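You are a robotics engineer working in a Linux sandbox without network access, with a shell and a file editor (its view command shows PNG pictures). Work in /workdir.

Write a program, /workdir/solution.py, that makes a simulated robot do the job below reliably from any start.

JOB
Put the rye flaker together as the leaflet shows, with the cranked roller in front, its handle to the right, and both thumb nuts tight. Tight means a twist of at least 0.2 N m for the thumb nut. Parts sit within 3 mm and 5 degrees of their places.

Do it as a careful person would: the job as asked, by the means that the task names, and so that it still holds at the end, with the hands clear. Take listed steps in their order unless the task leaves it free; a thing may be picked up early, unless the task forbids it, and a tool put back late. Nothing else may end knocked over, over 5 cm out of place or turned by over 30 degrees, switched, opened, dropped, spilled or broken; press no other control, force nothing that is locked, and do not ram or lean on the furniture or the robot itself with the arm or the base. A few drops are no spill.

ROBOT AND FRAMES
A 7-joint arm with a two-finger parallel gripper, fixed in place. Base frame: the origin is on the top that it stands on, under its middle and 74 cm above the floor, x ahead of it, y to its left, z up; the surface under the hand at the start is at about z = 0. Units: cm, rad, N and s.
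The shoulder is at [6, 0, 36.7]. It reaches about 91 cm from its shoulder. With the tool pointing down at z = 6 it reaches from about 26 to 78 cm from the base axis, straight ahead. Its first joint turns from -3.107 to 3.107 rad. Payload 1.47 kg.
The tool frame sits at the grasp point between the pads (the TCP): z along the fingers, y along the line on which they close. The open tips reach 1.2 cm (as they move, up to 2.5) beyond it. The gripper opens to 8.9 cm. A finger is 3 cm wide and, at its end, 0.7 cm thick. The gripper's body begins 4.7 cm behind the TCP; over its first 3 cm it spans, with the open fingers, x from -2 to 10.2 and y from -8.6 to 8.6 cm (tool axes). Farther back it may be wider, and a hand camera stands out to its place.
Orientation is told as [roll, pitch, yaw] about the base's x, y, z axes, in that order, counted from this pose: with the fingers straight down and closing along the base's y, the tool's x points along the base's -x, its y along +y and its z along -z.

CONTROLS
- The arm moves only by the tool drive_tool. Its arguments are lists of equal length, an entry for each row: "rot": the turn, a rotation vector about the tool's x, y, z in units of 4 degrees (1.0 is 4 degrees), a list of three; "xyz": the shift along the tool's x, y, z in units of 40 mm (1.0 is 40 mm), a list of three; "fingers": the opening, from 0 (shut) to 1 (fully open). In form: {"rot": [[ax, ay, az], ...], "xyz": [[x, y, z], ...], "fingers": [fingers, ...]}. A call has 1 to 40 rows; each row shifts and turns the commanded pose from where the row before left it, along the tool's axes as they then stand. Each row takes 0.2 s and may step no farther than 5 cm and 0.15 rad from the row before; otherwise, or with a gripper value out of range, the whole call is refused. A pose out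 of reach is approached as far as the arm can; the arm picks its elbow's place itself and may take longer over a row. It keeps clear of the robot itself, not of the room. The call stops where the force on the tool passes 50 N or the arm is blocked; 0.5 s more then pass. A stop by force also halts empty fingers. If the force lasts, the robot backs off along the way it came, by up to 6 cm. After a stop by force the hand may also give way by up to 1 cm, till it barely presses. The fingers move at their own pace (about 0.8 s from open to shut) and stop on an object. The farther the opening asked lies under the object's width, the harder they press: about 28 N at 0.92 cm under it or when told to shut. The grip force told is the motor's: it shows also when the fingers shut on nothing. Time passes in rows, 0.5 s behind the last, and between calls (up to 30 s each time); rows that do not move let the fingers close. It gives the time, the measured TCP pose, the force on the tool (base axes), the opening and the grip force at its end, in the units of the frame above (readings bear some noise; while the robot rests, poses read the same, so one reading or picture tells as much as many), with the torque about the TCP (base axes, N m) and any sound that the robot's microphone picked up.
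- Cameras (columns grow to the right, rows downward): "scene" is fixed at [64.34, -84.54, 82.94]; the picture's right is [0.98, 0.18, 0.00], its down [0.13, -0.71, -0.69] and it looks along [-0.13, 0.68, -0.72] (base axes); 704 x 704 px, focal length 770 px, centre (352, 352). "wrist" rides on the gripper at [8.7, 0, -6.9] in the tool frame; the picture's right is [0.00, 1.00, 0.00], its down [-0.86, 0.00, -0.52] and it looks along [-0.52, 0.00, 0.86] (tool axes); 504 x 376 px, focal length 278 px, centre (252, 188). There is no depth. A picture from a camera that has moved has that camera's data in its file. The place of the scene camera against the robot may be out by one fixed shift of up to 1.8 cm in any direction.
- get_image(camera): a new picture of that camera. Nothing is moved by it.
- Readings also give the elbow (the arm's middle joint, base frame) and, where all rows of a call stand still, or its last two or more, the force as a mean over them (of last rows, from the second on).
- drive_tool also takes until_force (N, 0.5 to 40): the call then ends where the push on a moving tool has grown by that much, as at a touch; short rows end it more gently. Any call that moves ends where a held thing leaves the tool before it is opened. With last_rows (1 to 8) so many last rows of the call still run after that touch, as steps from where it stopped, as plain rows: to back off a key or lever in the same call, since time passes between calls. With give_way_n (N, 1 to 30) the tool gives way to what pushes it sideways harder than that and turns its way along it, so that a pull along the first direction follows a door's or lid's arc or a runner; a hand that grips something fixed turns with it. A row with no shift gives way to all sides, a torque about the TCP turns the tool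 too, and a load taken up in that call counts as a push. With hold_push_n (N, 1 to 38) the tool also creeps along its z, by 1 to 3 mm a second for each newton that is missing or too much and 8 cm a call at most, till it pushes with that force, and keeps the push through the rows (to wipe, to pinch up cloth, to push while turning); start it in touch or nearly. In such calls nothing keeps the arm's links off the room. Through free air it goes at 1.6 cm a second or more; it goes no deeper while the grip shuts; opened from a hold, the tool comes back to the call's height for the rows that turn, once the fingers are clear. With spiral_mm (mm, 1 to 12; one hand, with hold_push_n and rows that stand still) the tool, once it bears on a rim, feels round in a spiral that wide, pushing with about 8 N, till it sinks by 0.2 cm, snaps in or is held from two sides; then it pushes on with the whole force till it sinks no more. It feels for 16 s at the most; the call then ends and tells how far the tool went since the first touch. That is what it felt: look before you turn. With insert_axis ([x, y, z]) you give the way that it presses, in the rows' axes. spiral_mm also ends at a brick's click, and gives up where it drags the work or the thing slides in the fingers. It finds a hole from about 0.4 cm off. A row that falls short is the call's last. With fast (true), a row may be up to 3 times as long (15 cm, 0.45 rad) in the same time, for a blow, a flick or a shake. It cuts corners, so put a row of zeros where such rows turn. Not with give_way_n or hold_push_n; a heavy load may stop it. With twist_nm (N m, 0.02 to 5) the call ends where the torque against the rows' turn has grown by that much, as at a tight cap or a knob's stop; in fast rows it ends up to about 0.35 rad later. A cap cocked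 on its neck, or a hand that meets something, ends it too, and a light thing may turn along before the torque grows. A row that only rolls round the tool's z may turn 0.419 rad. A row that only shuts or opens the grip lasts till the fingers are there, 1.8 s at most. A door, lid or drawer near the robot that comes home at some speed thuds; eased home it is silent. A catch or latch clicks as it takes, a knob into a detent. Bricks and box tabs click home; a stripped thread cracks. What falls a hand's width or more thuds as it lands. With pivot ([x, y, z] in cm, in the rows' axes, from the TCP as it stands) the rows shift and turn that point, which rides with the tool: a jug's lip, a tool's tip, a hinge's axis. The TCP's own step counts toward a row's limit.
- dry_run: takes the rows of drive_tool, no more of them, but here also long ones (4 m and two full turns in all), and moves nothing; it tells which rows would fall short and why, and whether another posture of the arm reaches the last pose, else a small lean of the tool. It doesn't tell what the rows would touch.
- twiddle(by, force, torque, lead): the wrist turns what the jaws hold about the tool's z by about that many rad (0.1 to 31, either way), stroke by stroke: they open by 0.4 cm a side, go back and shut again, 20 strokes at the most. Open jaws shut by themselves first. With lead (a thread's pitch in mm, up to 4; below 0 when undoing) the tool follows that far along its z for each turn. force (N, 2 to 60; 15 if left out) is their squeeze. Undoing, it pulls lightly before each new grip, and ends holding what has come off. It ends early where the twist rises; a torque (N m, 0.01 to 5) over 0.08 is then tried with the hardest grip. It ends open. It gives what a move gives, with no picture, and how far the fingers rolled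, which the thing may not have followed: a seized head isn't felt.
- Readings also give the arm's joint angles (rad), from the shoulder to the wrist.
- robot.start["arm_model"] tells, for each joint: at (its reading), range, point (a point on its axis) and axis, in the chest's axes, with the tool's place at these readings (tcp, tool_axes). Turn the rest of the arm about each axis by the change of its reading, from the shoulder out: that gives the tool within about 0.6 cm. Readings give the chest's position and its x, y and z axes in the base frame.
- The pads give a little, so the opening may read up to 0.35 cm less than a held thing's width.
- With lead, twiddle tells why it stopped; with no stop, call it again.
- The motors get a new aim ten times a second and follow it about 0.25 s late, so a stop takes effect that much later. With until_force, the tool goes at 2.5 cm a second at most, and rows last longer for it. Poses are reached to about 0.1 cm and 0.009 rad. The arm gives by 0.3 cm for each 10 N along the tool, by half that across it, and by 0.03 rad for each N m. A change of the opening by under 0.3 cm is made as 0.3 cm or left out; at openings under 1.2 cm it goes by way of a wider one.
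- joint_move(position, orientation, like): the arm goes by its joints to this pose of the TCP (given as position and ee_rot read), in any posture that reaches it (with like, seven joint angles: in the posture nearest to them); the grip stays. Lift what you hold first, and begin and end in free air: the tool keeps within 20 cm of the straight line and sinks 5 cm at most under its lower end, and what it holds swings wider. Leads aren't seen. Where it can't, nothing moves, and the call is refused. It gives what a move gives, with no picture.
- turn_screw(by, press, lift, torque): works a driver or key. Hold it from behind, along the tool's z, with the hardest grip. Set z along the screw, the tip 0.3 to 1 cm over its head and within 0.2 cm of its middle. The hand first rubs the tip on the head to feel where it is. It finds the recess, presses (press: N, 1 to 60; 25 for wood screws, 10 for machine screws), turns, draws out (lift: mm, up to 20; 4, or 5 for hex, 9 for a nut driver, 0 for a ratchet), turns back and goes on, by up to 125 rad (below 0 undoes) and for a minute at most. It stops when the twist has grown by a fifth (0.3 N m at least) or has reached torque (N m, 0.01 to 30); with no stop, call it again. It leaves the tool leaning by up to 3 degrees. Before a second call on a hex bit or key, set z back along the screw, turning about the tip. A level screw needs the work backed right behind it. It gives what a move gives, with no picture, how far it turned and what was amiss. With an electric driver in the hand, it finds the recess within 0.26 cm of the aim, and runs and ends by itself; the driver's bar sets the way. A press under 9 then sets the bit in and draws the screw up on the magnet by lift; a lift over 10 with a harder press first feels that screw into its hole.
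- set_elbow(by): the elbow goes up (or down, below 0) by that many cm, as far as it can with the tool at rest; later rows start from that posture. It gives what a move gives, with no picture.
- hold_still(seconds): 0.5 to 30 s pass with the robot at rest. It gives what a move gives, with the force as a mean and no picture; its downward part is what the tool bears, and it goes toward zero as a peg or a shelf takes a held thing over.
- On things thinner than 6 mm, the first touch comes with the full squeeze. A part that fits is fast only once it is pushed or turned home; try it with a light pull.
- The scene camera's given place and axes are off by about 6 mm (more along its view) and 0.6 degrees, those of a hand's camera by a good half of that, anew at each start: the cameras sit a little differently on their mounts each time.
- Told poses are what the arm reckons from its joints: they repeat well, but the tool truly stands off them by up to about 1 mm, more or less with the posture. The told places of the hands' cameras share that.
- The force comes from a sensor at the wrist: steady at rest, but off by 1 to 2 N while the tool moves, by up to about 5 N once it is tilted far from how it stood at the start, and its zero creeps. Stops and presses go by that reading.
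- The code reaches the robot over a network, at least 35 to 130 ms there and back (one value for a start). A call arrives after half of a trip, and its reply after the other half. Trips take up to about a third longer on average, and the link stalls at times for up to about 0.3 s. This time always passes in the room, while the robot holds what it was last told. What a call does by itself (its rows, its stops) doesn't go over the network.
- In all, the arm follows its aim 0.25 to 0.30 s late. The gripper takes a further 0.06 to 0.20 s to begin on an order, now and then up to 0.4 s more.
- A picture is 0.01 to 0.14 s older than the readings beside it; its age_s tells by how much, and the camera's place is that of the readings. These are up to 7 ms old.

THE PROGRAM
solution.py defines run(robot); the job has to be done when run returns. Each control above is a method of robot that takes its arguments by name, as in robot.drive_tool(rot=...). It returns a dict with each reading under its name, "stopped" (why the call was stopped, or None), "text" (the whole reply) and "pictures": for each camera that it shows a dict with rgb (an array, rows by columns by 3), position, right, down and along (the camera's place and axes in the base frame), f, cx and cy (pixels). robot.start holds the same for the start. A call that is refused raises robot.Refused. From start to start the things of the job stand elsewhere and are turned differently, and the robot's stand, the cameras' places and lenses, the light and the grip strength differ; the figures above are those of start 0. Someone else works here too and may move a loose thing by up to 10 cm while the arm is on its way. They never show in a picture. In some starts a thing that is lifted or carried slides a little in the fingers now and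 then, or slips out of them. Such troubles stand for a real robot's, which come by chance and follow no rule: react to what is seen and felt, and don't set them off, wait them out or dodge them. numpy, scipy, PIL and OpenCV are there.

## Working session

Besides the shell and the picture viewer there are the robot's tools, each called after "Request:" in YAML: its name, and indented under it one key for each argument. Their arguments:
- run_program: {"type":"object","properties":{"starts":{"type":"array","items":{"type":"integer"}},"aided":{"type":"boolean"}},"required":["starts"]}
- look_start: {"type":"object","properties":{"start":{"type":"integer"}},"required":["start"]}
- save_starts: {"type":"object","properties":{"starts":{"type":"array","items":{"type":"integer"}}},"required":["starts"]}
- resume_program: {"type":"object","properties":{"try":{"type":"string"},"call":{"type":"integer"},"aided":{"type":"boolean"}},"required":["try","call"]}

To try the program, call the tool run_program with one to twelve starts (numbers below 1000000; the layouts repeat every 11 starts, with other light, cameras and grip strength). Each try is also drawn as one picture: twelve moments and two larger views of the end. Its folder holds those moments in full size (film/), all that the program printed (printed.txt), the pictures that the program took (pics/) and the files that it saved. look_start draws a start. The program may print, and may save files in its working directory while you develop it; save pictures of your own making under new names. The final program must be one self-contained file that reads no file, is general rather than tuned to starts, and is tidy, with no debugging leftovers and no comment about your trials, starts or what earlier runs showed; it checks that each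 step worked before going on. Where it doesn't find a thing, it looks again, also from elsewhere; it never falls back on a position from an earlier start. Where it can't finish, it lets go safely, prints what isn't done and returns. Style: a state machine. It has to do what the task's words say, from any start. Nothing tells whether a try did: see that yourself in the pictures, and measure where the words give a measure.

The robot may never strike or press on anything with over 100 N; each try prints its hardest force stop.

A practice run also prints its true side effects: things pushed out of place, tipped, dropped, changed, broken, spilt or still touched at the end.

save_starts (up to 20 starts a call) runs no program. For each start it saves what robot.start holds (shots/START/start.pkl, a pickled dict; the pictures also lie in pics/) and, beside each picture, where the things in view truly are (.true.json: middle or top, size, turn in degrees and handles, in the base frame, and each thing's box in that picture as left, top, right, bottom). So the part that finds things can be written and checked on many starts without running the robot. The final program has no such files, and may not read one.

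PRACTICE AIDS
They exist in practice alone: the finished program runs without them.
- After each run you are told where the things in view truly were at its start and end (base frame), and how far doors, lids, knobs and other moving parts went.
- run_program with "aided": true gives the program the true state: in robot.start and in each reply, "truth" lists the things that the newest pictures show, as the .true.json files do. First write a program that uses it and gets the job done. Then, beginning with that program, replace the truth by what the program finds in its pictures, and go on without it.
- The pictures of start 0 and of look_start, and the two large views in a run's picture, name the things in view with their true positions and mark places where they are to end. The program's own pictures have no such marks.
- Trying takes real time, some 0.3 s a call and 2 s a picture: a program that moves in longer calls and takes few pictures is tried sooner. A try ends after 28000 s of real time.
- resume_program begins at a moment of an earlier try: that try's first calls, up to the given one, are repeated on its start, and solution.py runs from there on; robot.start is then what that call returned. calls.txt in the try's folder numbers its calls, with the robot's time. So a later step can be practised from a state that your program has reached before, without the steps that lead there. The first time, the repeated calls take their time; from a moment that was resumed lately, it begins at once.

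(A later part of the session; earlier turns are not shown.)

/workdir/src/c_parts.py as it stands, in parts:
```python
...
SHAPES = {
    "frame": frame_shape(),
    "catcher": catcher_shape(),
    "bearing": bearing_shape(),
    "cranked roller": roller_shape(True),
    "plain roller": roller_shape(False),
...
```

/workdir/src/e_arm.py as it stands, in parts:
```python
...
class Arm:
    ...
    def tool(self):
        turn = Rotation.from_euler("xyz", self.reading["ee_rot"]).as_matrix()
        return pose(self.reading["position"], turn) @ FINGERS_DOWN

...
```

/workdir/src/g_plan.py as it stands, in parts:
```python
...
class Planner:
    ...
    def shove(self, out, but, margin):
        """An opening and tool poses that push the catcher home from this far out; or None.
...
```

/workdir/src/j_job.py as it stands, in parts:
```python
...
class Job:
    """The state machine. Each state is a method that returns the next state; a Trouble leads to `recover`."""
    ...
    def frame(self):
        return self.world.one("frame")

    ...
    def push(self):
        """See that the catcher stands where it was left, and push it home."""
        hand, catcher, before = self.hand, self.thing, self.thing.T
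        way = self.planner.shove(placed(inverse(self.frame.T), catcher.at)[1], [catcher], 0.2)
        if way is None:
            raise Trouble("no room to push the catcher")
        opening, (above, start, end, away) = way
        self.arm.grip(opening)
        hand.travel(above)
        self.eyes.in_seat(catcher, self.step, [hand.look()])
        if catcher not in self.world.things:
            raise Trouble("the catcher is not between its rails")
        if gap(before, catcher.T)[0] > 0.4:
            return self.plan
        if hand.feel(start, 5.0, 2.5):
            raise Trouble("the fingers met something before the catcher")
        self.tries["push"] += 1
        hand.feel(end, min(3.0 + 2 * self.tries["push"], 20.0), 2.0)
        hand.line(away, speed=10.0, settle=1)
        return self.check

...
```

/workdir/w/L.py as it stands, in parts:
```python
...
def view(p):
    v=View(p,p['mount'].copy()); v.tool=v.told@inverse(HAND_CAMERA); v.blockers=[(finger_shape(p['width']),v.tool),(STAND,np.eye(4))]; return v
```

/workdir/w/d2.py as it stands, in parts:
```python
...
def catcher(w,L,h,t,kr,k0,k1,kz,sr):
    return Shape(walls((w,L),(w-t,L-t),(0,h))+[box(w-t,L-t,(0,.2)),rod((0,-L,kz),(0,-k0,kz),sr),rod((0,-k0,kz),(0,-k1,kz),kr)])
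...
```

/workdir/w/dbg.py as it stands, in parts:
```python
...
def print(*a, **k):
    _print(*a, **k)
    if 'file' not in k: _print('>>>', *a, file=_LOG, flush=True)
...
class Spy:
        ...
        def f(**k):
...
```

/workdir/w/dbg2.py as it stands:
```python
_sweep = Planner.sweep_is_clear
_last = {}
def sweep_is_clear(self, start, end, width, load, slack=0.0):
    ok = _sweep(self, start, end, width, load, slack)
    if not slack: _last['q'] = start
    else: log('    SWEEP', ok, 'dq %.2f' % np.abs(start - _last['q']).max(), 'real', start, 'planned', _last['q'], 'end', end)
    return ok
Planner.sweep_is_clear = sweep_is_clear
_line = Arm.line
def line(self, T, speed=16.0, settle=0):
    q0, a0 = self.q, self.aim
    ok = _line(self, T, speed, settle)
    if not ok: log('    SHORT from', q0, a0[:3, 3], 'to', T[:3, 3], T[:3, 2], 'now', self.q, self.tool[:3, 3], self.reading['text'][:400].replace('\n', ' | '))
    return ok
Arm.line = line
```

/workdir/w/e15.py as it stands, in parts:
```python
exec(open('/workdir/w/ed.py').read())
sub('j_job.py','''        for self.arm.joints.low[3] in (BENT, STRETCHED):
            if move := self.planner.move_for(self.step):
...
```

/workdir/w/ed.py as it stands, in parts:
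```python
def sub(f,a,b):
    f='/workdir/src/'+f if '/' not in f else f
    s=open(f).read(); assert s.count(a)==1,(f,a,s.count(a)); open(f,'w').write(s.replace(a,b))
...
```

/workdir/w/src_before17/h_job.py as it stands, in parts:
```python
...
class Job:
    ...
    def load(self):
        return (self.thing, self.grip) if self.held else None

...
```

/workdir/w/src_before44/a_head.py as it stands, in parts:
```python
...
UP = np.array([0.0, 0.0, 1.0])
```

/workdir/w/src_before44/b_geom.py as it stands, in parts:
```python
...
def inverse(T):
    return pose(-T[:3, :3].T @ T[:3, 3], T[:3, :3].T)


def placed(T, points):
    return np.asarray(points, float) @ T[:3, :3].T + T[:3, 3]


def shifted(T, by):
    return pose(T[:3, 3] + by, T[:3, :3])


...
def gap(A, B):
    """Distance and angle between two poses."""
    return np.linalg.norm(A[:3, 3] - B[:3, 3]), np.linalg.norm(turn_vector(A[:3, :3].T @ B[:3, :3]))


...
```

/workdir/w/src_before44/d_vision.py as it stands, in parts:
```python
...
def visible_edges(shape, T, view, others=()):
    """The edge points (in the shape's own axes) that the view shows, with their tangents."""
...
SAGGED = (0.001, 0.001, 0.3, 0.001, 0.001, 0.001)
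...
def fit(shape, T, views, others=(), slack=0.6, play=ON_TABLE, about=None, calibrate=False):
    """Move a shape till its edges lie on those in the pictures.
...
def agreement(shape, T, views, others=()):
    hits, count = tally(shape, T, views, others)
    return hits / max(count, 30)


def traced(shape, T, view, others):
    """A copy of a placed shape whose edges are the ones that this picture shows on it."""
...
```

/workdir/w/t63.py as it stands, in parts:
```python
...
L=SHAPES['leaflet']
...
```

```bash
cd /workdir && cat > w/e16.py <<'EOF'
exec(open('/workdir/w/ed.py').read())
sub('j_job.py','''        hand, catcher, before = self.hand, self.thing, self.thing.T
        way = self.planner.shove(placed(inverse(self.frame.T), catcher.at)[1], [catcher], 0.2)
''','''        hand, catcher, to_frame = self.hand, self.thing, inverse(self.frame.T)
        out = placed(to_frame, catcher.at)[1]
        way = self.planner.shove(out, [catcher], 0.2)
''')
sub('j_job.py','''        if gap(before, catcher.T)[0] > 0.4:
''','''        if abs(placed(to_frame, catcher.at)[1] - out) > 0.35:
''')
EOF
python3 w/e16.py && cat > w/dbg3.py <<'EOF'
_slide = Job.slide
def slide(self):
    r = _slide(self); self.thing.T = shifted(self.thing.T, 1.0 * self.frame.T[:3, 1]); return r
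Job.slide = slide
EOF
python3 build.py w/dbg.py w/dbg2.py w/dbg3.py
```

```text
(no output)
```

Request:
run_program:
  starts: [78,79,80,81,82,83,84,85,86,87,88]

```text
start 78: the program ran to its end; ended at 1481 s after 771 calls; force stops 0; side effects: none; picture: runs/046_start78/film.png
truly, at the start (base frame, cm): flaker frame middle [46.4, -15.0, 6.9], turned 87.0 degrees; enamel catcher middle [81.6, -23.8, 1.7], turned 49.0 degrees; bronze bearing middle [64.4, -5.8, 1.5], turned -8.0 degrees; black keeper middle [52.9, -37.6, 1.3], turned -85.0 degrees; green panel middle [59.5, -25.4, 3.3], turned -180.0 degrees; bronze bearing middle [74.1, -7.5, 1.5], turned 2.0 degrees; black keeper middle [49.6, -1.4, 1.3], turned 121.0 degrees; green panel middle [59.5, -30.9, 3.3], turned -180.0 degrees; cranked roller middle [19.9, -27.6, 5.4], turned 173.0 degrees; plain roller middle [21.8, -35.6, 7.8], turned 173.0 degrees; top plate middle [23.7, -5.8, 1.1], turned -54.0 degrees; copper hopper middle [1.8, -25.0, 3.6], turned -24.0 degrees; thumb nut middle [40.6, -31.0, 0.8], turned 97.0 degrees; thumb nut middle [31.0, -17.6, 0.8], turned -21.0 degrees; roller rest middle [22.3, -31.8, 4.0], turned 173.0 degrees; leaflet middle [42.1, -51.2, 13.3], turned 180.0 degrees
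truly, at the end (base frame, cm): flaker frame middle [46.4, -15.0, 6.9], turned 87.0 degrees; enamel catcher middle [45.2, -14.9, 3.1], turned 87.0 degrees; black keeper middle [44.4, -10.5, 10.3], turned 87.0 degrees; green panel middle [49.1, -15.2, 8.8], turned -93.0 degrees; bronze bearing middle [44.4, -10.4, 7.5], turned 87.0 degrees; cranked roller middle [46.4, -11.9, 6.1], turned 87.0 degrees; plain roller middle [42.1, -14.7, 8.5], turned 86.0 degrees; top plate middle [44.2, -14.9, 12.7], turned -94.0 degrees; copper hopper middle [44.2, -14.9, 16.0], turned -93.0 degrees; thumb nut middle [49.0, -19.6, 13.2], turned -129.0 degrees; thumb nut middle [39.3, -10.1, 13.2], turned 55.0 degrees; panel holder middle [59.5, -28.2, 1.1], turned -179.0 degrees; roller rest middle [22.3, -31.7, 4.0], turned 173.0 degrees; leaflet middle [42.1, -51.2, 13.3], turned 180.0 degrees
trouble: the catcher is no longer before the fingers
trouble: the keeper has left the fingers
trouble: the keeper has left the fingers
trouble: the nut has left the fingers
trouble: no free way
trouble: the nut has left the fingers
trouble: the nut has left the fingers
the flaker is together

start 79: the program ran to its end; ended at 995 s after 513 calls; force stops 0; side effects: none; picture: runs/046_start79/film.png
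truly, at the start (base frame, cm): flaker frame middle [57.7, -0.8, 6.9], turned 152.0 degrees; enamel catcher middle [45.9, 11.7, 1.7], turned 145.0 degrees; bronze bearing middle [34.3, 25.3, 1.5], turned 140.0 degrees; black keeper middle [57.1, 34.6, 1.3], turned -134.0 degrees; green panel middle [68.3, 13.8, 3.3], turned -133.0 degrees; bronze bearing middle [48.1, 26.9, 1.5], turned -97.0 degrees; black keeper middle [56.7, 47.6, 1.3], turned 97.0 degrees; green panel middle [72.4, 10.1, 3.3], turned -133.0 degrees; cranked roller middle [37.9, -17.0, 5.4], turned -116.0 degrees; plain roller middle [46.1, -17.7, 7.8], turned -116.0 degrees; top plate middle [23.5, -1.3, 1.1], turned -20.0 degrees; copper hopper middle [24.2, -29.1, 3.6], turned -66.0 degrees; thumb nut middle [31.8, 7.7, 0.8], turned -101.0 degrees; thumb nut middle [38.2, -3.6, 0.8], turned -164.0 degrees; roller rest middle [42.6, -16.0, 4.0], turned -116.0 degrees; leaflet middle [68.8, -17.9, 13.3], turned -135.0 degrees
truly, at the end (base frame, cm): flaker frame middle [57.7, -0.8, 6.9], turned 152.0 degrees; enamel catcher middle [57.1, -1.8, 3.1], turned 152.0 degrees; bronze bearing middle [52.7, -0.6, 7.5], turned 152.0 degrees; green panel middle [59.0, 1.7, 8.8], turned -28.0 degrees; black keeper middle [52.8, -0.6, 10.3], turned 152.0 degrees; cranked roller middle [54.9, 0.6, 6.1], turned 151.0 degrees; plain roller middle [55.7, -4.5, 8.5], turned -28.0 degrees; top plate middle [56.6, -2.8, 12.7], turned -28.0 degrees; copper hopper middle [56.6, -2.8, 16.0], turned -28.0 degrees; thumb nut middle [50.3, -5.1, 13.2], turned 25.0 degrees; thumb nut middle [63.0, -0.4, 13.2], turned -50.0 degrees; leaflet middle [68.8, -17.9, 13.3], turned -135.0 degrees; panel holder middle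 [70.3, 12.0, 1.1], turned -133.0 degrees; roller rest middle [42.6, -16.0, 4.0], turned -116.0 degrees
trouble: the bearing has left the fingers
the flaker is together

start 80: the program ran to its end; ended at 943 s after 459 calls; force stops 0; side effects: none; picture: runs/046_start80/film.png
truly, at the start (base frame, cm): flaker frame middle [37.1, 32.2, 6.9], turned -106.0 degrees; enamel catcher middle [47.4, 64.5, 1.7], turned -14.0 degrees; bronze bearing middle [43.2, 17.4, 1.5], turned 72.0 degrees; black keeper middle [37.5, 71.9, 1.3], turned -21.0 degrees; green panel middle [24.4, 47.8, 3.3], turned -95.0 degrees; bronze bearing middle [18.6, 34.4, 1.5], turned 12.0 degrees; black keeper middle [18.8, 63.3, 1.3], turned 142.0 degrees; green panel middle [29.9, 47.2, 3.3], turned -95.0 degrees; cranked roller middle [37.9, 1.9, 5.4], turned -96.0 degrees; plain roller middle [45.8, 4.0, 7.8], turned -96.0 degrees; top plate middle [23.5, 4.8, 1.1], turned -16.0 degrees; copper hopper middle [25.0, -10.9, 3.6], turned -97.0 degrees; thumb nut middle [9.3, 31.0, 0.8], turned 142.0 degrees; thumb nut middle [28.2, 19.5, 0.8], turned 123.0 degrees; panel holder middle [27.2, 47.5, 1.1], turned -95.0 degrees; roller rest middle [42.0, 4.4, 4.0], turned -96.0 degrees
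truly, at the end (base frame, cm): flaker frame middle [37.1, 32.2, 6.9], turned -106.0 degrees; enamel catcher middle [38.3, 31.8, 3.1], turned -106.0 degrees; bronze bearing middle [40.5, 35.8, 7.5], turned -106.0 degrees; green panel middle [34.5, 32.9, 8.8], turned -106.0 degrees; black keeper middle [40.5, 35.8, 10.3], turned -106.0 degrees; cranked roller middle [36.5, 29.2, 6.1], turned -106.0 degrees; plain roller middle [41.2, 31.0, 8.5], turned 74.0 degrees; top plate middle [39.3, 31.5, 12.7], turned 74.0 degrees; copper hopper middle [39.3, 31.5, 16.0], turned 74.0 degrees; thumb nut middle [35.7, 37.3, 13.2], turned 42.0 degrees; leaflet middle [60.9, 30.0, 13.3], turned -90.0 degrees; panel holder middle [27.1, 47.5, 1.1], turned -95.0 degrees; roller rest middle [42.0, 4.4, 4.0], turned -96.0 degrees
the flaker is together

start 81: the program ran to its end; ended at 1631 s after 975 calls; force stops 0; side effects: none; picture: runs/046_start81/film.png
truly, at the start (base frame, cm): flaker frame middle [55.2, 2.5, 6.9], turned 49.0 degrees; enamel catcher middle [80.1, 26.3, 1.7], turned -92.0 degrees; bronze bearing middle [47.7, 30.2, 1.5], turned -154.0 degrees; black keeper middle [41.8, 25.4, 1.3], turned -161.0 degrees; green panel middle [68.9, 12.7, 3.3], turned -153.0 degrees; bronze bearing middle [58.4, 24.3, 1.5], turned 76.0 degrees; black keeper middle [73.6, 39.8, 1.3], turned -129.0 degrees; green panel middle [71.4, 7.8, 3.3], turned -153.0 degrees; cranked roller middle [39.2, -15.2, 5.4], turned -135.0 degrees; plain roller middle [46.7, -18.5, 7.8], turned -135.0 degrees; top plate middle [25.4, 10.9, 1.1], turned 124.0 degrees; copper hopper middle [20.7, -17.5, 3.6], turned -134.0 degrees; thumb nut middle [43.4, 12.1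, 0.8], turned -109.0 degrees; thumb nut middle [40.4, 8.1, 0.8], turned 162.0 degrees; roller rest middle [44.0, -15.8, 4.0], turned -135.0 degrees; leaflet middle [71.1, -14.3, 13.3], turned -133.0 degrees
truly, at the end (base frame, cm): flaker frame middle [55.3, 2.5, 6.9], turned 48.0 degrees; enamel catcher middle [54.4, 3.3, 3.1], turned 48.0 degrees; bronze bearing middle [56.5, 7.3, 7.5], turned 49.0 degrees; black keeper middle [56.5, 7.3, 10.3], turned -132.0 degrees; green panel middle [49.9, 7.4, 8.8], turned 48.0 degrees; cranked roller middle [57.1, 4.8, 6.1], turned 48.0 degrees; plain roller middle [52.1, 5.4, 8.5], turned 48.0 degrees; top plate middle [53.6, 4.1, 12.7], turned 49.0 degrees; copper hopper middle [34.4, -31.6, 2.3], turned -168.0 degrees; thumb nut middle [54.4, -2.7, 13.2], turned -107.0 degrees; thumb nut middle [52.7, 10.8, 13.2], turned -91.0 degrees; roller rest middle [44.0, -15.7, 4.0], turned -136.0 degrees; leaflet middle [71.1, -14.3, 13.3], turned -133.0 degrees
trouble: the keeper has left the fingers
trouble: the fingers missed the keeper
trouble: the hopper is not in the fingers as it should be
trouble: the hopper is not in the fingers as it should be
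trouble: the hopper stops 2.3 cm short of its place
trouble: the hopper is not in the fingers as it should be
trouble: the hopper stops 2.0 cm short of its place
trouble: the hopper is not in the fingers as it should be
trouble: the hopper stops 2.0 cm short of its place
trouble: the hopper is not in the fingers as it should be
trouble: the hopper stops 2.2 cm short of its place
trouble: the hopper is not in the fingers as it should be
trouble: the hopper stops 2.3 cm short of its place
trouble: the hopper has left the fingers
trouble: the hopper is not where it was
not done: hopper

start 82: the program ran to its end; ended at 1027 s after 510 calls; force stops 0; side effects: none; picture: runs/046_start82/film.png
truly, at the start (base frame, cm): flaker frame middle [34.9, -40.6, 6.9], turned 97.0 degrees; enamel catcher middle [65.9, -51.8, 1.7], turned 65.0 degrees; bronze bearing middle [66.7, -22.0, 1.5], turned -123.0 degrees; black keeper middle [59.9, -27.8, 1.3], turned 90.0 degrees; green panel middle [52.7, -35.9, 3.3], turned -179.0 degrees; bronze bearing middle [72.9, -31.6, 1.5], turned -6.0 degrees; black keeper middle [42.4, -9.3, 1.3], turned 65.0 degrees; green panel middle [52.9, -41.4, 3.3], turned -179.0 degrees; cranked roller middle [10.5, -37.2, 5.4], turned 179.0 degrees; plain roller middle [13.4, -44.9, 7.8], turned 179.0 degrees; top plate middle [9.7, -23.8, 1.1], turned -105.0 degrees; copper hopper middle [0.0, -46.0, 3.6], turned -81.0 degrees; thumb nut middle [29.6, -26.9, 0.8], turned -2.0 degrees; thumb nut middle [34.5, -28.7, 0.8], turned 173.0 degrees; panel holder middle [52.8, -38.6, 1.1], turned -179.0 degrees; leaflet middle [34.4, -60.2, 13.3], turned -178.0 degrees
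truly, at the end (base frame, cm): flaker frame middle [34.9, -40.6, 6.9], turned 97.0 degrees; enamel catcher middle [33.7, -40.7, 3.1], turned 97.0 degrees; black keeper middle [32.1, -36.4, 10.3], turned 97.0 degrees; green panel middle [37.6, -40.2, 8.8], turned 97.0 degrees; bronze bearing middle [32.1, -36.4, 7.5], turned -83.0 degrees; cranked roller middle [34.4, -37.5, 6.1], turned 97.0 degrees; plain roller middle [30.7, -41.1, 8.5], turned -83.0 degrees; top plate middle [32.6, -40.8, 12.7], turned -83.0 degrees; copper hopper middle [32.6, -40.8, 16.0], turned -84.0 degrees; thumb nut middle [27.1, -36.9, 13.2], turned 94.0 degrees; thumb nut middle [38.2, -44.7, 13.2], turned -123.0 degrees; leaflet middle [34.4, -60.2, 13.3], turned -178.0 degrees; panel holder middle [52.8, -38.5, 1.1], turned -178.0 degrees; roller rest middle [13.4, -40.8, 4.0], turned 180.0 degrees
trouble: the nut is no longer before the fingers
the flaker is together

start 83: the program ran to its end; ended at 1625 s after 910 calls; force stops 0; side effects: none; picture: runs/046_start83/film.png
truly, at the start (base frame, cm): flaker frame middle [38.0, -32.8, 6.9], turned -175.0 degrees; enamel catcher middle [70.1, -37.6, 1.7], turned 58.0 degrees; bronze bearing middle [33.1, -16.2, 1.5], turned -1.0 degrees; black keeper middle [32.0, -7.0, 1.3], turned 139.0 degrees; green panel middle [52.5, -32.6, 3.3], turned 180.0 degrees; bronze bearing middle [72.4, -25.7, 1.5], turned -123.0 degrees; black keeper middle [33.2, -47.5, 1.3], turned 114.0 degrees; green panel middle [52.5, -38.1, 3.3], turned 180.0 degrees; cranked roller middle [10.2, -35.6, 5.4], turned -170.0 degrees; plain roller middle [14.5, -42.7, 7.8], turned -170.0 degrees; top plate middle [14.1, -19.4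, 1.1], turned 33.0 degrees; copper hopper middle [-3.8, -35.6, 3.6], turned -178.0 degrees; thumb nut middle [28.1, -19.0, 0.8], turned 79.0 degrees; thumb nut middle [24.8, -31.6, 0.8], turned -77.0 degrees; panel holder middle [52.5, -35.3, 1.1], turned 180.0 degrees; roller rest middle [13.8, -38.9, 4.0], turned -170.0 degrees
truly, at the end (base frame, cm): flaker frame middle [38.0, -32.8, 6.9], turned -175.0 degrees; enamel catcher middle [38.1, -34.0, 3.1], turned -174.0 degrees; bronze bearing middle [42.5, -34.7, 7.5], turned 6.0 degrees; green panel middle [37.8, -30.1, 8.8], turned -174.0 degrees; black keeper middle [42.6, -34.7, 10.3], turned -175.0 degrees; cranked roller middle [34.9, -33.4, 6.1], turned -174.0 degrees; plain roller middle [38.3, -37.1, 8.5], turned 6.0 degrees; top plate middle [38.1, -35.0, 12.7], turned -174.0 degrees; copper hopper middle [38.2, -35.1, 16.0], turned 6.0 degrees; thumb nut middle [42.2, -29.6, 13.2], turned 88.0 degrees; panel holder middle [52.6, -35.0, 1.1], turned -178.0 degrees; leaflet middle [38.7, -61.1, 13.3], turned -180.0 degrees; roller rest middle [13.8, -38.8, 4.0], turned -170.0 degrees
trouble: the catcher has left the fingers
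trouble: the bearing has left the fingers
trouble: the hopper is not in the fingers as it should be
trouble: the hopper is not in the fingers as it should be
trouble: the hopper stops 2.2 cm short of its place
trouble: the hopper stops 2.2 cm short of its place
trouble: the hopper has left the fingers
trouble: no free way
trouble: no free way
trouble: no free way
the flaker is together

start 84: the program ran to its end; ended at 1051 s after 526 calls; force stops 0; side effects: none; picture: runs/046_start84/film.png
truly, at the start (base frame, cm): flaker frame middle [54.6, -29.5, 6.9], turned 178.0 degrees; enamel catcher middle [76.0, -28.8, 1.7], turned 100.0 degrees; bronze bearing middle [38.6, -35.7, 1.5], turned -168.0 degrees; black keeper middle [46.7, -44.8, 1.3], turned -65.0 degrees; green panel middle [70.9, -36.3, 3.3], turned 176.0 degrees; bronze bearing middle [67.4, -16.8, 1.5], turned -99.0 degrees; black keeper middle [76.4, -10.6, 1.3], turned -117.0 degrees; green panel middle [70.6, -41.8, 3.3], turned 176.0 degrees; cranked roller middle [23.6, -37.5, 5.4], turned -180.0 degrees; plain roller middle [26.7, -45.2, 7.8], turned -180.0 degrees; top plate middle [25.6, -25.7, 1.1], turned -74.0 degrees; copper hopper middle [5.7, -41.8, 3.6], turned -66.0 degrees; thumb nut middle [45.8, -15.9, 0.8], turned 180.0 degrees; thumb nut middle [44.4, -30.4, 0.8], turned -50.0 degrees; roller rest middle [26.6, -41.3, 4.0], turned -180.0 degrees; leaflet middle [50.3, -59.5, 13.3], turned 179.0 degrees
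truly, at the end (base frame, cm): flaker frame middle [54.6, -29.5, 6.9], turned 178.0 degrees; enamel catcher middle [54.6, -30.6, 3.1], turned 178.0 degrees; black keeper middle [59.0, -31.9, 10.3], turned -1.0 degrees; green panel middle [54.7, -26.7, 8.8], turned 178.0 degrees; bronze bearing middle [59.0, -31.8, 7.5], turned -2.0 degrees; cranked roller middle [51.6, -29.6, 6.1], turned 179.0 degrees; plain roller middle [54.6, -33.8, 8.5], turned 179.0 degrees; top plate middle [54.5, -31.7, 12.7], turned -2.0 degrees; copper hopper middle [54.6, -31.6, 16.0], turned -2.0 degrees; thumb nut middle [59.2, -26.7, 13.2], turned -24.0 degrees; panel holder middle [70.8, -39.1, 1.1], turned 176.0 degrees; leaflet middle [50.3, -59.5, 13.3], turned 179.0 degrees; roller rest middle [26.6, -41.2, 4.0], turned -180.0 degrees
the flaker is together

start 85: the program ran to its end; ended at 956 s after 472 calls; force stops 0; side effects: none; picture: runs/046_start85/film.png
truly, at the start (base frame, cm): flaker frame middle [42.3, -33.3, 6.9], turned -165.0 degrees; enamel catcher middle [75.0, -45.5, 1.7], turned 161.0 degrees; bronze bearing middle [50.7, -12.0, 1.5], turned -128.0 degrees; black keeper middle [67.0, -30.2, 1.3], turned 125.0 degrees; green panel middle [60.4, -37.7, 3.3], turned -169.0 degrees; bronze bearing middle [61.6, -22.7, 1.5], turned -59.0 degrees; black keeper middle [56.0, -1.6, 1.3], turned 78.0 degrees; green panel middle [61.5, -43.1, 3.3], turned -169.0 degrees; cranked roller middle [15.2, -36.7, 5.4], turned -164.0 degrees; plain roller middle [20.2, -43.3, 7.8], turned -164.0 degrees; top plate middle [16.4, -17.3, 1.1], turned -108.0 degrees; copper hopper middle [-2.3, -36.4, 3.6], turned -50.0 degrees; thumb nut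 middle [24.5, -28.5, 0.8], turned 173.0 degrees; thumb nut middle [30.0, -37.9, 0.8], turned -158.0 degrees; roller rest middle [19.1, -39.5, 4.0], turned -164.0 degrees; leaflet middle [37.6, -59.3, 13.3], turned 178.0 degrees
truly, at the end (base frame, cm): flaker frame middle [42.3, -33.3, 6.9], turned -165.0 degrees; enamel catcher middle [42.6, -34.5, 3.1], turned -165.0 degrees; bronze bearing middle [47.1, -34.4, 7.5], turned 15.0 degrees; green panel middle [41.6, -30.6, 8.8], turned 15.0 degrees; black keeper middle [47.1, -34.4, 10.3], turned -165.0 degrees; cranked roller middle [39.4, -34.3, 6.1], turned -165.0 degrees; plain roller middle [43.4, -37.5, 8.5], turned -166.0 degrees; top plate middle [42.8, -35.5, 12.7], turned 15.0 degrees; copper hopper middle [42.8, -35.5, 16.0], turned 15.0 degrees; thumb nut middle [45.9, -29.4, 13.2], turned 30.0 degrees; leaflet middle [37.6, -59.3, 13.3], turned 178.0 degrees; panel holder middle [60.9, -40.3, 1.1], turned -168.0 degrees; roller rest middle [19.1, -39.5, 4.0], turned -164.0 degrees
the flaker is together

start 86: the program ran to its end; ended at 1043 s after 511 calls; force stops 0; side effects: none; picture: runs/046_start86/film.png
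truly, at the start (base frame, cm): flaker frame middle [37.6, -21.7, 6.9], turned -51.0 degrees; enamel catcher middle [38.2, 18.5, 1.7], turned -133.0 degrees; bronze bearing middle [29.1, -7.9, 1.5], turned 27.0 degrees; black keeper middle [22.3, 10.6, 1.3], turned 50.0 degrees; green panel middle [48.0, 4.9, 3.3], turned -22.0 degrees; bronze bearing middle [51.6, 22.8, 1.5], turned 13.0 degrees; black keeper middle [41.9, -4.5, 1.3], turned -155.0 degrees; green panel middle [50.1, 10.0, 3.3], turned -22.0 degrees; cranked roller middle [73.1, -21.3, 5.4], turned -57.0 degrees; plain roller middle [77.9, -14.6, 7.8], turned -57.0 degrees; top plate middle [56.5, -43.1, 1.1], turned 132.0 degrees; copper hopper middle [73.1, -47.3, 3.6], turned -15.0 degrees; thumb nut middle [61.7, -33.6, 0.8], turned 161.0 degrees; thumb nut middle [50.0, -26.7, 0.8], turned -28.0 degrees
truly, at the end (base frame, cm): flaker frame middle [37.5, -21.7, 6.9], turned -51.0 degrees; enamel catcher middle [38.5, -20.9, 3.1], turned -51.0 degrees; bronze bearing middle [42.1, -23.7, 7.5], turned -51.0 degrees; black keeper middle [42.1, -23.7, 10.3], turned -51.0 degrees; cranked roller middle [39.7, -24.0, 6.1], turned -51.0 degrees; plain roller middle [40.9, -19.0, 8.5], turned 129.0 degrees; top plate middle [39.3, -20.3, 12.7], turned -51.0 degrees; copper hopper middle [39.3, -20.3, 16.0], turned 129.0 degrees; thumb nut middle [32.5, -20.0, 13.2], turned 115.0 degrees; thumb nut middle [46.1, -20.5, 13.2], turned -84.0 degrees; panel holder middle [49.0, 7.4, 1.1], turned -22.0 degrees; roller rest middle [74.6, -16.7, 4.0], turned -57.0 degrees
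trouble: the fingers met something before the catcher
the flaker is together

start 87: the program ran to its end; ended at 1006 s after 507 calls; force stops 0; side effects: none; picture: runs/046_start87/film.png
truly, at the start (base frame, cm): flaker frame middle [44.6, 5.8, 6.9], turned -118.0 degrees; enamel catcher middle [77.0, 31.1, 1.7], turned 106.0 degrees; bronze bearing middle [65.3, 32.1, 1.5], turned 138.0 degrees; black keeper middle [53.6, 28.5, 1.3], turned -59.0 degrees; green panel middle [55.0, 18.9, 3.3], turned -133.0 degrees; bronze bearing middle [45.6, 30.4, 1.5], turned 84.0 degrees; black keeper middle [37.9, 41.9, 1.3], turned -6.0 degrees; green panel middle [59.1, 15.1, 3.3], turned -133.0 degrees; cranked roller middle [20.0, -6.4, 5.4], turned -158.0 degrees; top plate middle [32.2, 24.2, 1.1], turned 171.0 degrees; copper hopper middle [12.6, -28.3, 3.6], turned 121.0 degrees; thumb nut middle [26.9, 10.3, 0.8], turned -169.0 degrees; thumb nut middle [34.1, -2.8, 0.8], turned -95.0 degrees; panel holder middle [57.1, 17.0, 1.1], turned -133.0 degrees
truly, at the end (base frame, cm): flaker frame middle [44.6, 5.8, 6.9], turned -118.0 degrees; enamel catcher middle [45.7, 5.3, 3.1], turned -118.0 degrees; green panel middle [42.2, 7.1, 8.8], turned -118.0 degrees; bronze bearing middle [48.7, 8.6, 7.5], turned -118.0 degrees; black keeper middle [48.7, 8.6, 10.3], turned -118.0 degrees; cranked roller middle [43.5, 3.1, 6.1], turned -118.0 degrees; plain roller middle [48.4, 3.7, 8.5], turned 62.0 degrees; top plate middle [46.6, 4.7, 12.7], turned -118.0 degrees; copper hopper middle [46.6, 4.7, 16.0], turned -118.0 degrees; thumb nut middle [44.2, 11.1, 13.2], turned 152.0 degrees; leaflet middle [60.7, -11.2, 13.3], turned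 -135.0 degrees; panel holder middle [56.9, 17.2, 1.1], turned -131.0 degrees; roller rest middle [24.2, -8.8, 4.0], turned -158.0 degrees
the flaker is together

start 88: the program ran to its end; ended at 957 s after 478 calls; force stops 0; side effects: none; picture: runs/046_start88/film.png
truly, at the start (base frame, cm): flaker frame middle [47.2, -15.1, 6.9], turned -49.0 degrees; enamel catcher middle [20.9, -5.9, 1.7], turned -131.0 degrees; bronze bearing middle [38.3, -6.5, 1.5], turned 151.0 degrees; black keeper middle [36.5, 22.7, 1.3], turned -60.0 degrees; green panel middle [43.8, 0.8, 3.3], turned -43.0 degrees; bronze bearing middle [55.8, 4.8, 1.5], turned 35.0 degrees; black keeper middle [46.9, 12.9, 1.3], turned -124.0 degrees; green panel middle [47.6, 4.9, 3.3], turned -43.0 degrees; cranked roller middle [70.9, -22.4, 5.4], turned -43.0 degrees; plain roller middle [74.0, -14.8, 7.8], turned -43.0 degrees; top plate middle [61.9, -38.9, 1.1], turned 44.0 degrees; copper hopper middle [76.5, -44.4, 3.6], turned -41.0 degrees; thumb nut middle [50.2, -29.2, 0.8], turned -90.0 degrees; thumb nut middle [60.1, -24.7, 0.8], turned -52.0 degrees
truly, at the end (base frame, cm): flaker frame middle [47.2, -15.1, 6.9], turned -49.0 degrees; enamel catcher middle [48.1, -14.3, 3.1], turned -49.0 degrees; bronze bearing middle [51.9, -16.9, 7.5], turned -49.0 degrees; black keeper middle [51.8, -16.9, 10.3], turned 131.0 degrees; green panel middle [45.2, -16.9, 8.8], turned -49.0 degrees; cranked roller middle [49.4, -17.2, 6.1], turned -49.0 degrees; plain roller middle [50.5, -12.2, 8.5], turned 131.0 degrees; top plate middle [48.8, -13.6, 12.7], turned -49.0 degrees; copper hopper middle [48.9, -13.6, 16.0], turned 131.0 degrees; thumb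 nut middle [42.1, -13.5, 13.2], turned -163.0 degrees; thumb nut middle [55.7, -13.6, 13.2], turned -144.0 degrees; panel holder middle [45.6, 2.8, 1.1], turned -43.0 degrees; roller rest middle [71.3, -17.5, 4.0], turned -44.0 degrees; leaflet middle [71.3, 7.7, 13.3], turned -45.0 degrees
the flaker is together
```

```bash
cd /workdir && sed -n '/== plan hopper/,$p' runs/046_start81/log.txt | grep -v "SWEEP True" | cut -c1-140 | grep -v " drive [0-9]*  t\| joint " | head -90
```

```text
== plan hopper nut
    grip tilt 20 w 5.5 cost 1.05 park False at [ 20.68 -17.46   0.01]
== reach hopper hopper
585 picture 117
    among hopper 0.69 [ 20.64 -17.51  -0.  ] up 1.00
    measure hopper True [-0.05 -0.06 -0.01] 1.8 
== take hopper hopper
587 drive 4 {'until_force': 5.0} t 1149.8 [ 21.83 -18.71  11.04] F [0.1 0.3 0. ] w 7.56 0.0 q   
588 picture 118
    fit hopper score 0.56 d [ 0.06  0.09 -0.15] r [-0.43 -0.48 -0.77]
589 drive 8 {'until_force': 5.0} t 1152.1 [ 20.96 -17.78   7.26] F [ 0.   0.5 -0.2] w 7.56 0.0 q   
592 picture 119
    fit hopper score 0.43 d [0.06 0.01 0.02] r [-0.09  0.36  0.1 ]
== carry hopper hopper
== align hopper hopper
598 picture 120
    fit None score 0.25 d [ 0.23 -0.   -0.07] r [ 0.02  0.18 -0.05]
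    fit None score 0.19 d [-0.02 -0.01  0.37] r [0.02 0.01 0.  ]
    fit None score 0.24 d [ 0.02 -0.01 -0.1 ] r [ 0.04 -0.31 -0.05]
    fit None score 0.24 d [-0.67 -0.02  0.65] r [ 0.06 -2.69 -0.03]
>>> trouble: the hopper is not in the fingers as it should be
== recover hopper hopper
== back_out hopper hopper
599 drive 1 {'until_force': 20.0} t 1164.4 [53.89  3.69 22.96] F [ 1.5  2.6 -1.9] w 5.61 28.1 q   
== carry hopper hopper
== align hopper hopper
604 picture 121
    fit None score 0.24 d [0.14 0.   0.04] r [-0.    0.14 -0.01]
    fit None score 0.22 d [ 0.01 -0.01  0.37] r [ 0.02  0.42 -0.02]
    fit None score 0.24 d [-0.09 -0.    0.07] r [ 0.01 -0.44 -0.01]
    fit None score 0.21 d [-0.18 -0.02  0.48] r [ 0.05  0.47 -0.  ]
>>> trouble: the hopper is not in the fingers as it should be
== recover hopper hopper
== back_out hopper hopper
605 drive 1 {'until_force': 20.0} t 1171.1 [53.87  3.87 22.96] F [-0.3  0.2 -1.1] w 5.61 27.8 q   
== park hopper hopper
610 picture 122
    fit None score 0.26 d [ 0.01 -0.    0.17] r [ 0.01 -0.36 -0.06]
    fit None score 0.25 d [-0.08 -0.    0.28] r [ 0.   -0.6  -0.03]
    fit None score 0.26 d [-0.07  0.    0.04] r [ 0.   -0.37 -0.04]
    fit None score 0.24 d [-0.27 -0.01  0.25] r [ 0.01 -1.06 -0.03]
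612 drive 7 {'until_force': 4.0} t 1182.1 [46.36 25.89  9.39] F [-0.2  0.2  0.1] w 5.61 28.1 q  stopped in row 2: the force on the tool chan
615 drive 7 {'until_force': 4.0} t 1185.2 [46.3  25.88  9.39] F [-0.5 -0.1  0.1] w 5.61 28.0 q  stopped in row 2: the force on the tool chan
618 drive 8 {'until_force': 4.0} t 1188.5 [46.29 25.79  9.4 ] F [-0.1  0.3 -0.1] w 5.61 27.5 q  stopped in row 3: the force on the tool chan
621 drive 7 {'until_force': 4.0} t 1191.5 [46.27 25.75  9.4 ] F [-0.5 -0.1  0.6] w 5.61 28.1 q  stopped in row 2: the force on the tool chan
624 drive 7 {'until_force': 4.0} t 1194.5 [46.2  25.8   9.39] F [-0.3  0.2  0.3] w 5.61 28.2 q  stopped in row 2: the force on the tool chan
627 drive 7 {'until_force': 4.0} t 1197.6 [46.19 25.72  9.38] F [-0.3 -0.1  0.1] w 5.61 27.8 q  stopped in row 2: the force on the tool chan
630 drive 7 {'until_force': 4.0} t 1200.7 [46.07 25.67  9.39] F [-0.2  0.   0.3] w 5.61 27.9 q  stopped in row 2: the force on the tool chan
633 drive 8 {'until_force': 4.0} t 1204.0 [46.44 26.03  9.36] F [-0.1  0.2  0. ] w 5.61 28.5 q  stopped in row 3: the force on the tool chan
636 drive 8 {'until_force': 4.0} t 1207.3 [46.12 25.88  9.36] F [ 0.1  0.3 -0.2] w 5.61 28.1 q  stopped in row 2: the force on the tool chan
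639 drive 8 {'until_force': 4.0} t 1210.8 [46.58 25.94  9.34] F [-0.1  0.3 -0.4] w 5.61 27.8 q  stopped in row 3: the force on the tool chan
642 drive 7 {'until_force': 4.0} t 1213.8 [46.57 25.9   9.34] F [-0.4  0.   0.6] w 5.61 26.9 q  stopped in row 2: the force on the tool chan
645 drive 7 {'until_force': 4.0} t 1216.8 [46.5  25.92  9.35] F [-0.4  0.1  0.4] w 5.61 28.0 q  stopped in row 2: the force on the tool chan
648 drive 7 {'until_force': 4.0} t 1219.8 [46.51 25.84  9.35] F [-0.3  0.1  0.4] w 5.61 28.1 q  stopped in row 2: the force on the tool chan
651 drive 7 {'until_force': 4.0} t 1223.0 [46.51 25.87  9.34] F [0.  0.3 0.1] w 5.61 27.6 q  stopped in row 2: the force on the tool changed
654 drive 8 {'until_force': 4.0} t 1226.3 [46.25 26.05  9.31] F [-0.4  0.   0.2] w 5.61 27.5 q  stopped in row 3: the force on the tool chan
657 drive 8 {'until_force': 4.0} t 1229.6 [46.43 25.79  9.29] F [0.1 0.4 0.2] w 5.61 27.7 q  stopped in row 3: the force on the tool changed
660 drive 8 {'until_force': 4.0} t 1232.9 [46.22 25.65  9.29] F [-0.4  0.   0.2] w 5.61 27.4 q  stopped in row 3: the force on the tool chan
663 drive 7 {'until_force': 4.0} t 1235.9 [46.1  25.57  9.29] F [-0.7  0.   0.2] w 5.61 27.8 q  stopped in row 2: the force on the tool chan
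>>> trouble: the hopper stops 2.3 cm short of its place
== recover hopper hopper
== back_out hopper hopper
666 drive 5 {'until_force': 20.0} t 1239.8 [46.55 26.23 11.68] F [-0.2  0.1 -1.4] w 5.61 28.5 q   
== carry hopper hopper
== align hopper hopper
671 picture 123
    fit None score 0.26 d [ 0.03 -0.    0.09] r [ 0.02  0.5  -0.06]
    fit None score 0.25 d [-0.09 -0.01  0.23] r [ 0.03  0.16 -0.05]
    fit None score 0.26 d [-0.01 -0.01  0.09] r [ 0.03  0.35 -0.06]
    fit None score 0.23 d [-0.36 -0.    0.47] r [ 0.04 -0.76 -0.02]
>>> trouble: the hopper is not in the fingers as it should be
== recover hopper hopper
== back_out hopper hopper
672 drive 1 {'until_force': 20.0} t 1248.7 [53.96  3.8  23.  ] F [-0.2  0.2 -0.9] w 5.61 27.7 q   
== park hopper hopper
677 picture 124
    fit None score 0.24 d [-0.04  0.    0.08] r [ 0.   -0.44 -0.  ]
    fit None score 0.23 d [-0.38 -0.01  0.43] r [ 0.01 -1.63 -0.04]
    fit None score 0.23 d [-0.27 -0.01  0.24] r [ 0.02 -1.25 -0.05]
    fit None score 0.23 d [-0.43 -0.01  0.4 ] r [ 0.01 -1.68 -0.04]
679 drive 7 {'until_force': 4.0} t 1257.8 [49.39 39.93  9.31] F [-0.1  0.3 -0.1] w 5.61 27.9 q  stopped in row 3: the force on the tool chan
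682 drive 8 {'until_force': 4.0} t 1261.2 [49.28 39.7   9.29] F [-0.2  0.2 -0.1] w 5.61 27.8 q  stopped in row 3: the force on the tool chan
685 drive 7 {'until_force': 4.0} t 1264.3 [49.19 39.7   9.32] F [-0.1  0.4  0.2] w 5.61 27.6 q  stopped in row 2: the force on the tool chan
688 drive 7 {'until_force': 4.0} t 1267.3 [49.18 39.64  9.32] F [0.  0.2 0.1] w 5.61 27.5 q  stopped in row 2: the force on the tool changed
691 drive 7 {'until_force': 4.0} t 1270.4 [49.07 39.61  9.28] F [-0.2  0.3 -0.1] w 5.61 28.0 q  stopped in row 2: the force on the tool chan
694 drive 7 {'until_force': 4.0} t 1273.5 [49.05 39.54  9.26] F [-0.1  0.1  0.1] w 5.61 27.4 q  stopped in row 2: the force on the tool chan
697 drive 7 {'until_force': 4.0} t 1276.5 [49.02 39.45  9.27] F [-0.2  0.5  0. ] w 5.61 27.9 q  stopped in row 2: the force on the tool chan
700 drive 7 {'until_force': 4.0} t 1279.6 [48.95 39.35  9.26] F [-0.5  0.   0.6] w 5.61 28.3 q  stopped in row 2: the force on the tool chan
703 drive 8 {'until_force': 4.0} t 1283.0 [49.44 40.1   9.25] F [0.1 0.  0.1] w 5.61 27.5 q  stopped in row 3: the force on the tool changed
706 drive 7 {'until_force': 4.0} t 1286.0 [49.43 40.01  9.24] F [-0.6  0.   0.7] w 5.61 28.0 q  stopped in row 2: the force on the tool chan
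```

```bash
cd /workdir && sed -n '/== plan hopper/,$p' runs/046_start83/log.txt | grep -v "SWEEP True" | cut -c1-130 | grep -v " drive [0-9]*  t\| joint \|stopped in" | head -34; python3 w/show.py 046_start81 118,119,120,122 1.3
```

```text
== plan hopper nut
    grip tilt 0 w 5.5 cost 0.00 park False at [ -3.99 -35.62  -0.02]
== reach hopper hopper
596 picture 125
    among hopper 0.68 [ -3.85 -35.58   0.  ] up 1.00
    measure hopper True [0.14 0.05 0.02] 0.0 
== take hopper hopper
598 drive 3 {'until_force': 5.0} t 1157.2 [ -3.82 -35.66  10.89] F [-0.1  0.1  0.4] w 7.48 0.1 q   
599 picture 126
    fit hopper score 0.65 d [0.01 0.07 0.03] r [1.15 0.05 0.2 ]
600 drive 9 {'until_force': 5.0} t 1159.7 [ -3.81 -35.6    6.88] F [-0.3 -0.2  0.8] w 7.48 0.1 q   
603 picture 127
    fit hopper score 0.65 d [-0.03 -0.    0.01] r [ 0.    0.49 -0.15]
== carry hopper hopper
== align hopper hopper
609 picture 128
    fit None score 0.28 d [ 0.26 -0.01 -0.05] r [ 0.04  1.72 -0.02]
    fit None score 0.23 d [-0.27 -0.    0.23] r [-0.03 -1.44  0.02]
    fit None score 0.25 d [-0.06 -0.01  0.04] r [ 0.02 -0.16 -0.02]
    fit None score 0.22 d [-0.47  0.    0.23] r [-0.03 -2.49  0.  ]
>>> trouble: the hopper is not in the fingers as it should be
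== recover hopper hopper
== back_out hopper hopper
610 drive 1 {'until_force': 20.0} t 1171.2 [ 38.15 -34.96  22.67] F [-0.5 -0.2  0.1] w 5.59 27.8 q   
== carry hopper hopper
== align hopper hopper
615 picture 129
    fit None score 0.29 d [ 0.2  -0.01 -0.03] r [ 0.03  1.45 -0.03]
    fit None score 0.26 d [-0.83  0.03  0.5 ] r [-0.09 -4.49  0.1 ]
    fit None score 0.27 d [-0.1  -0.01  0.07] r [ 0.01 -0.24 -0.01]
    fit None score 0.26 d [-0.85  0.03  0.42] r [-0.09 -4.66  0.09]
    hold  
    fit frame score 0.91 d [-0.02  0.05 -0.  ] r [0.01 0.   0.07]
    frame True [ 38.07 -34.98  -0.04] -174.39 
```

View /workdir/w/a.png

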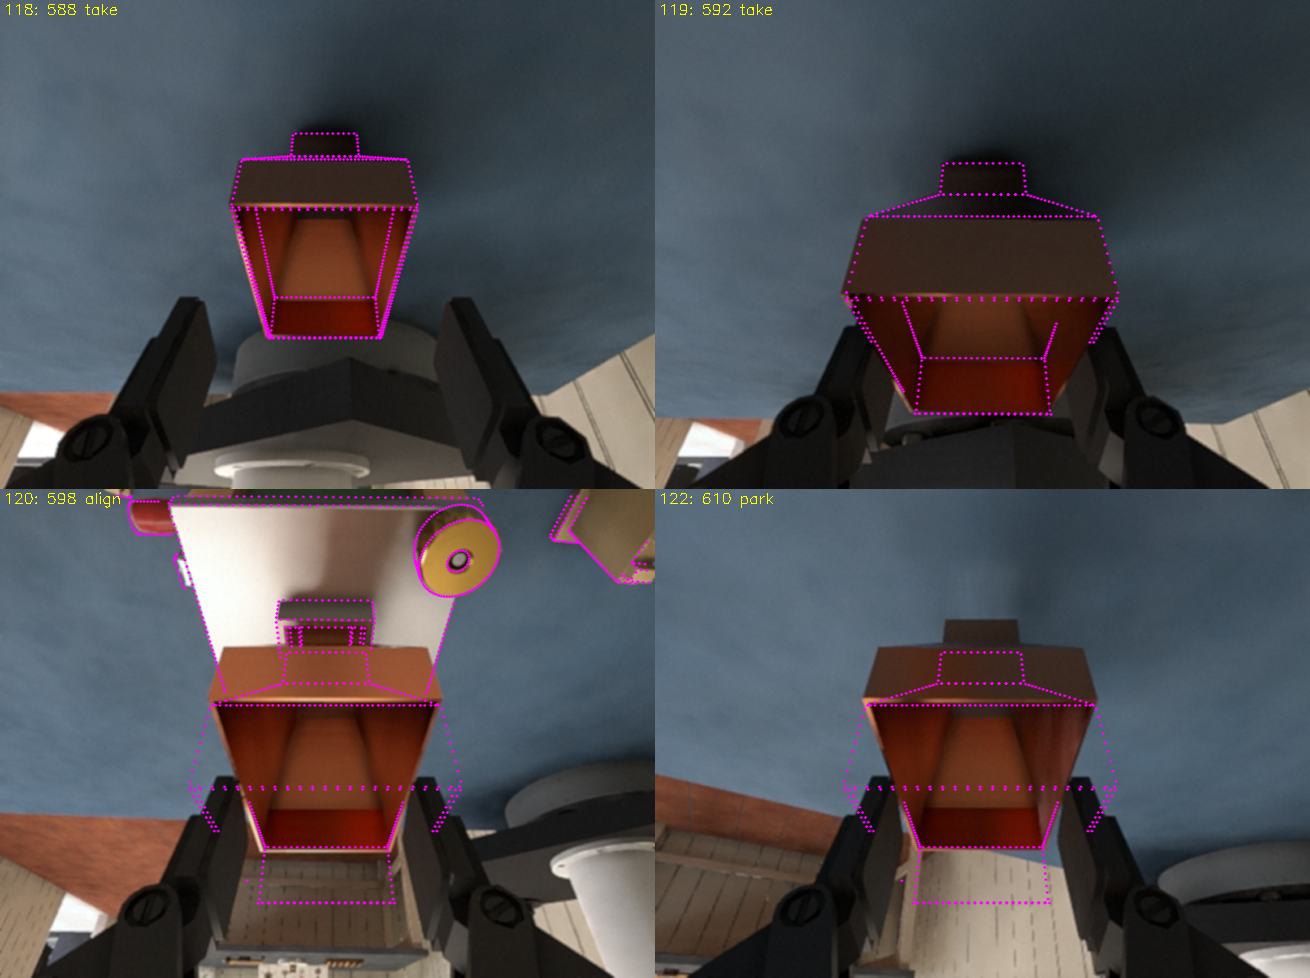

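```bash
cd /workdir && grep -n "def traced" -B1 -A12 src/d_vision.py; cat > w/t82.py <<'EOF'
exec(open('/workdir/w/L.py').read())
from multiprocessing import Pool
def job(run):
    out=[]
    try: sh=load(run+'/')
    except Exception as e: return out
    looks=None
    for i,p in enumerate(sh):
        if p['cam']!='wrist' or 'held' not in p: continue
        if p['state'] in('align','park') and p['held'] and 'held_index' in p:
            kind,hold=p['held']; kind=p['things'][p['held_index']][0]; v=view(p); shape=SHAPES[kind]
            if sh[i-1]['state']=='take':
                g=sh[i-1]; gv=view(g); others=[(SHAPES[k],T) for j,(k,T) in enumerate(g['things']) if j!=p['held_index']]
                T=gv.tool@hold; shown,whole=(len(visible_edges(shape,T,gv,h)[0]) for h in (others,()))
                looks=traced(shape,T,gv,others) if shown>.6*whole else shape
            if looks is None: continue
            held=v.tool@hold; a=agreement(looks,held,[v])
            fs=[(far,)+fit(looks,shifted(held,-far*UP),[v],(),0.2,SAGGED) for far in np.arange(0.1,3.2,0.3)]
            small=max(fs[:4],key=lambda f:f[2]); big=max(fs[4:],key=lambda f:f[2])
            out.append((run,i,kind,a,small[2],big[2],(held-big[1])[2,3],looks is shape))
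    return out
runs=[r.split('/')[-2] for r in sorted(glob.glob('/workdir/runs/0[34]*/shots.pkl')) if int(r.split('/')[-2][:3])>=30]
with Pool(os.cpu_count()) as pool: res=sum(pool.map(job,runs),[])
pickle.dump(res,open('/workdir/w/sag.pkl','wb')); print(len(runs),len(res))
for r in res:
    if r[5]+0.08>max(r[3]+.16,r[4]+.08)-0.05: print(r[0],r[1],r[2],'held %.2f small %.2f big %.2f at %.2f'%r[3:7],'untraced' if r[7] else '')
EOF
nproc; time python3 w/t82.py
```

```text
230-
231:def traced(shape, T, view, others):
232-    """A copy of a placed shape whose edges are the ones that this picture shows on it."""
233-    dx, dy = (cv2.Sobel(view.tones, -1, *order) for order in ((1, 0), (0, 1)))
234-    pixels = np.argwhere(cv2.Canny(np.int16(1000 * dx), np.int16(1000 * dy), 120, 200))[:, ::-1].astype(float)
235-    dx, dy = pick(dx, pixels), pick(dy, pixels)
236-    heading = np.arctan2(2 * np.sum(dx * dy, 1), np.sum(dx * dx - dy * dy, 1)) / 2
237-    tangents = np.c_[-np.sin(heading), np.cos(heading)] @ view.camera[:3, :2].T
238-    _, pixels, clear = find_edges(view, view.eye + view.rays(pixels), tangents, 1.0)
239-    far = shape.crossing(placed(inverse(T), view.eye), placed(inverse(T), view.eye + view.rays(pixels)), 0.1)
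240-    points = view.eye + view.rays(pixels) * np.minimum(far, 99.0)[:, None]
241-    good = np.isfinite(far) & (clear > 0.5) & view.sees(points, others)
242-    across, along = (np.flatnonzero(good & ((np.abs(np.sin(heading)) > 0.5) == way)) for way in (True, False))
243-    keep = np.r_[across, along[::len(along) // (len(across) + 1) + 1]]  # edges across the picture tell of a slide
2
53 1246
030_start41 57 cranked roller held 0.48 small 0.56 big 0.51 at 1.26 
037_start52 20 catcher held 0.18 small 0.48 big 0.44 at 1.00 
037_start54 66 panel held 0.75 small 0.82 big 0.80 at 1.29 untraced
037_start54 67 panel held 0.79 small 0.85 big 0.83 at 1.31 untraced
038_start64 16 catcher held 0.12 small 0.20 big 0.58 at 2.02 
046_start79 72 panel held 0.49 small 0.55 big 0.54 at 1.04 
046_start81 120 hopper held 0.15 small 0.22 big 0.49 at 2.04 
046_start81 121 hopper held 0.13 small 0.25 big 0.56 at 2.12 
046_start81 122 hopper held 0.11 small 0.26 big 0.54 at 2.15 
046_start81 123 hopper held 0.23 small 0.23 big 0.69 at 2.03 
046_start81 124 hopper held 0.18 small 0.23 big 0.53 at 2.06 
046_start81 125 hopper held 0.23 small 0.24 big 0.69 at 1.99 
046_start81 126 hopper held 0.23 small 0.19 big 0.64 at 1.97 
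046_start81 127 hopper held 0.22 small 0.23 big 0.65 at 1.99 
046_start81 128 hopper held 0.10 small 0.22 big 0.68 at 2.32 
046_start81 129 hopper held 0.13 small 0.25 big 0.67 at 2.19 
046_start81 130 hopper held 0.14 small 0.25 big 0.66 at 2.17 
046_start83 128 hopper held 0.24 small 0.25 big 0.68 at 2.22 
046_start83 129 hopper held 0.24 small 0.26 big 0.69 at 2.20 
046_start83 130 hopper held 0.24 small 0.25 big 0.69 at 2.20 
046_start83 131 hopper held 0.17 small 0.23 big 0.58 at 2.20 
046_start83 132 hopper held 0.28 small 0.28 big 0.68 at 2.12 
046_start83 133 hopper held 0.29 small 0.29 big 0.68 at 2.10 
real	5m14.439s
user	10m8.573s
sys	0m3.044s
```

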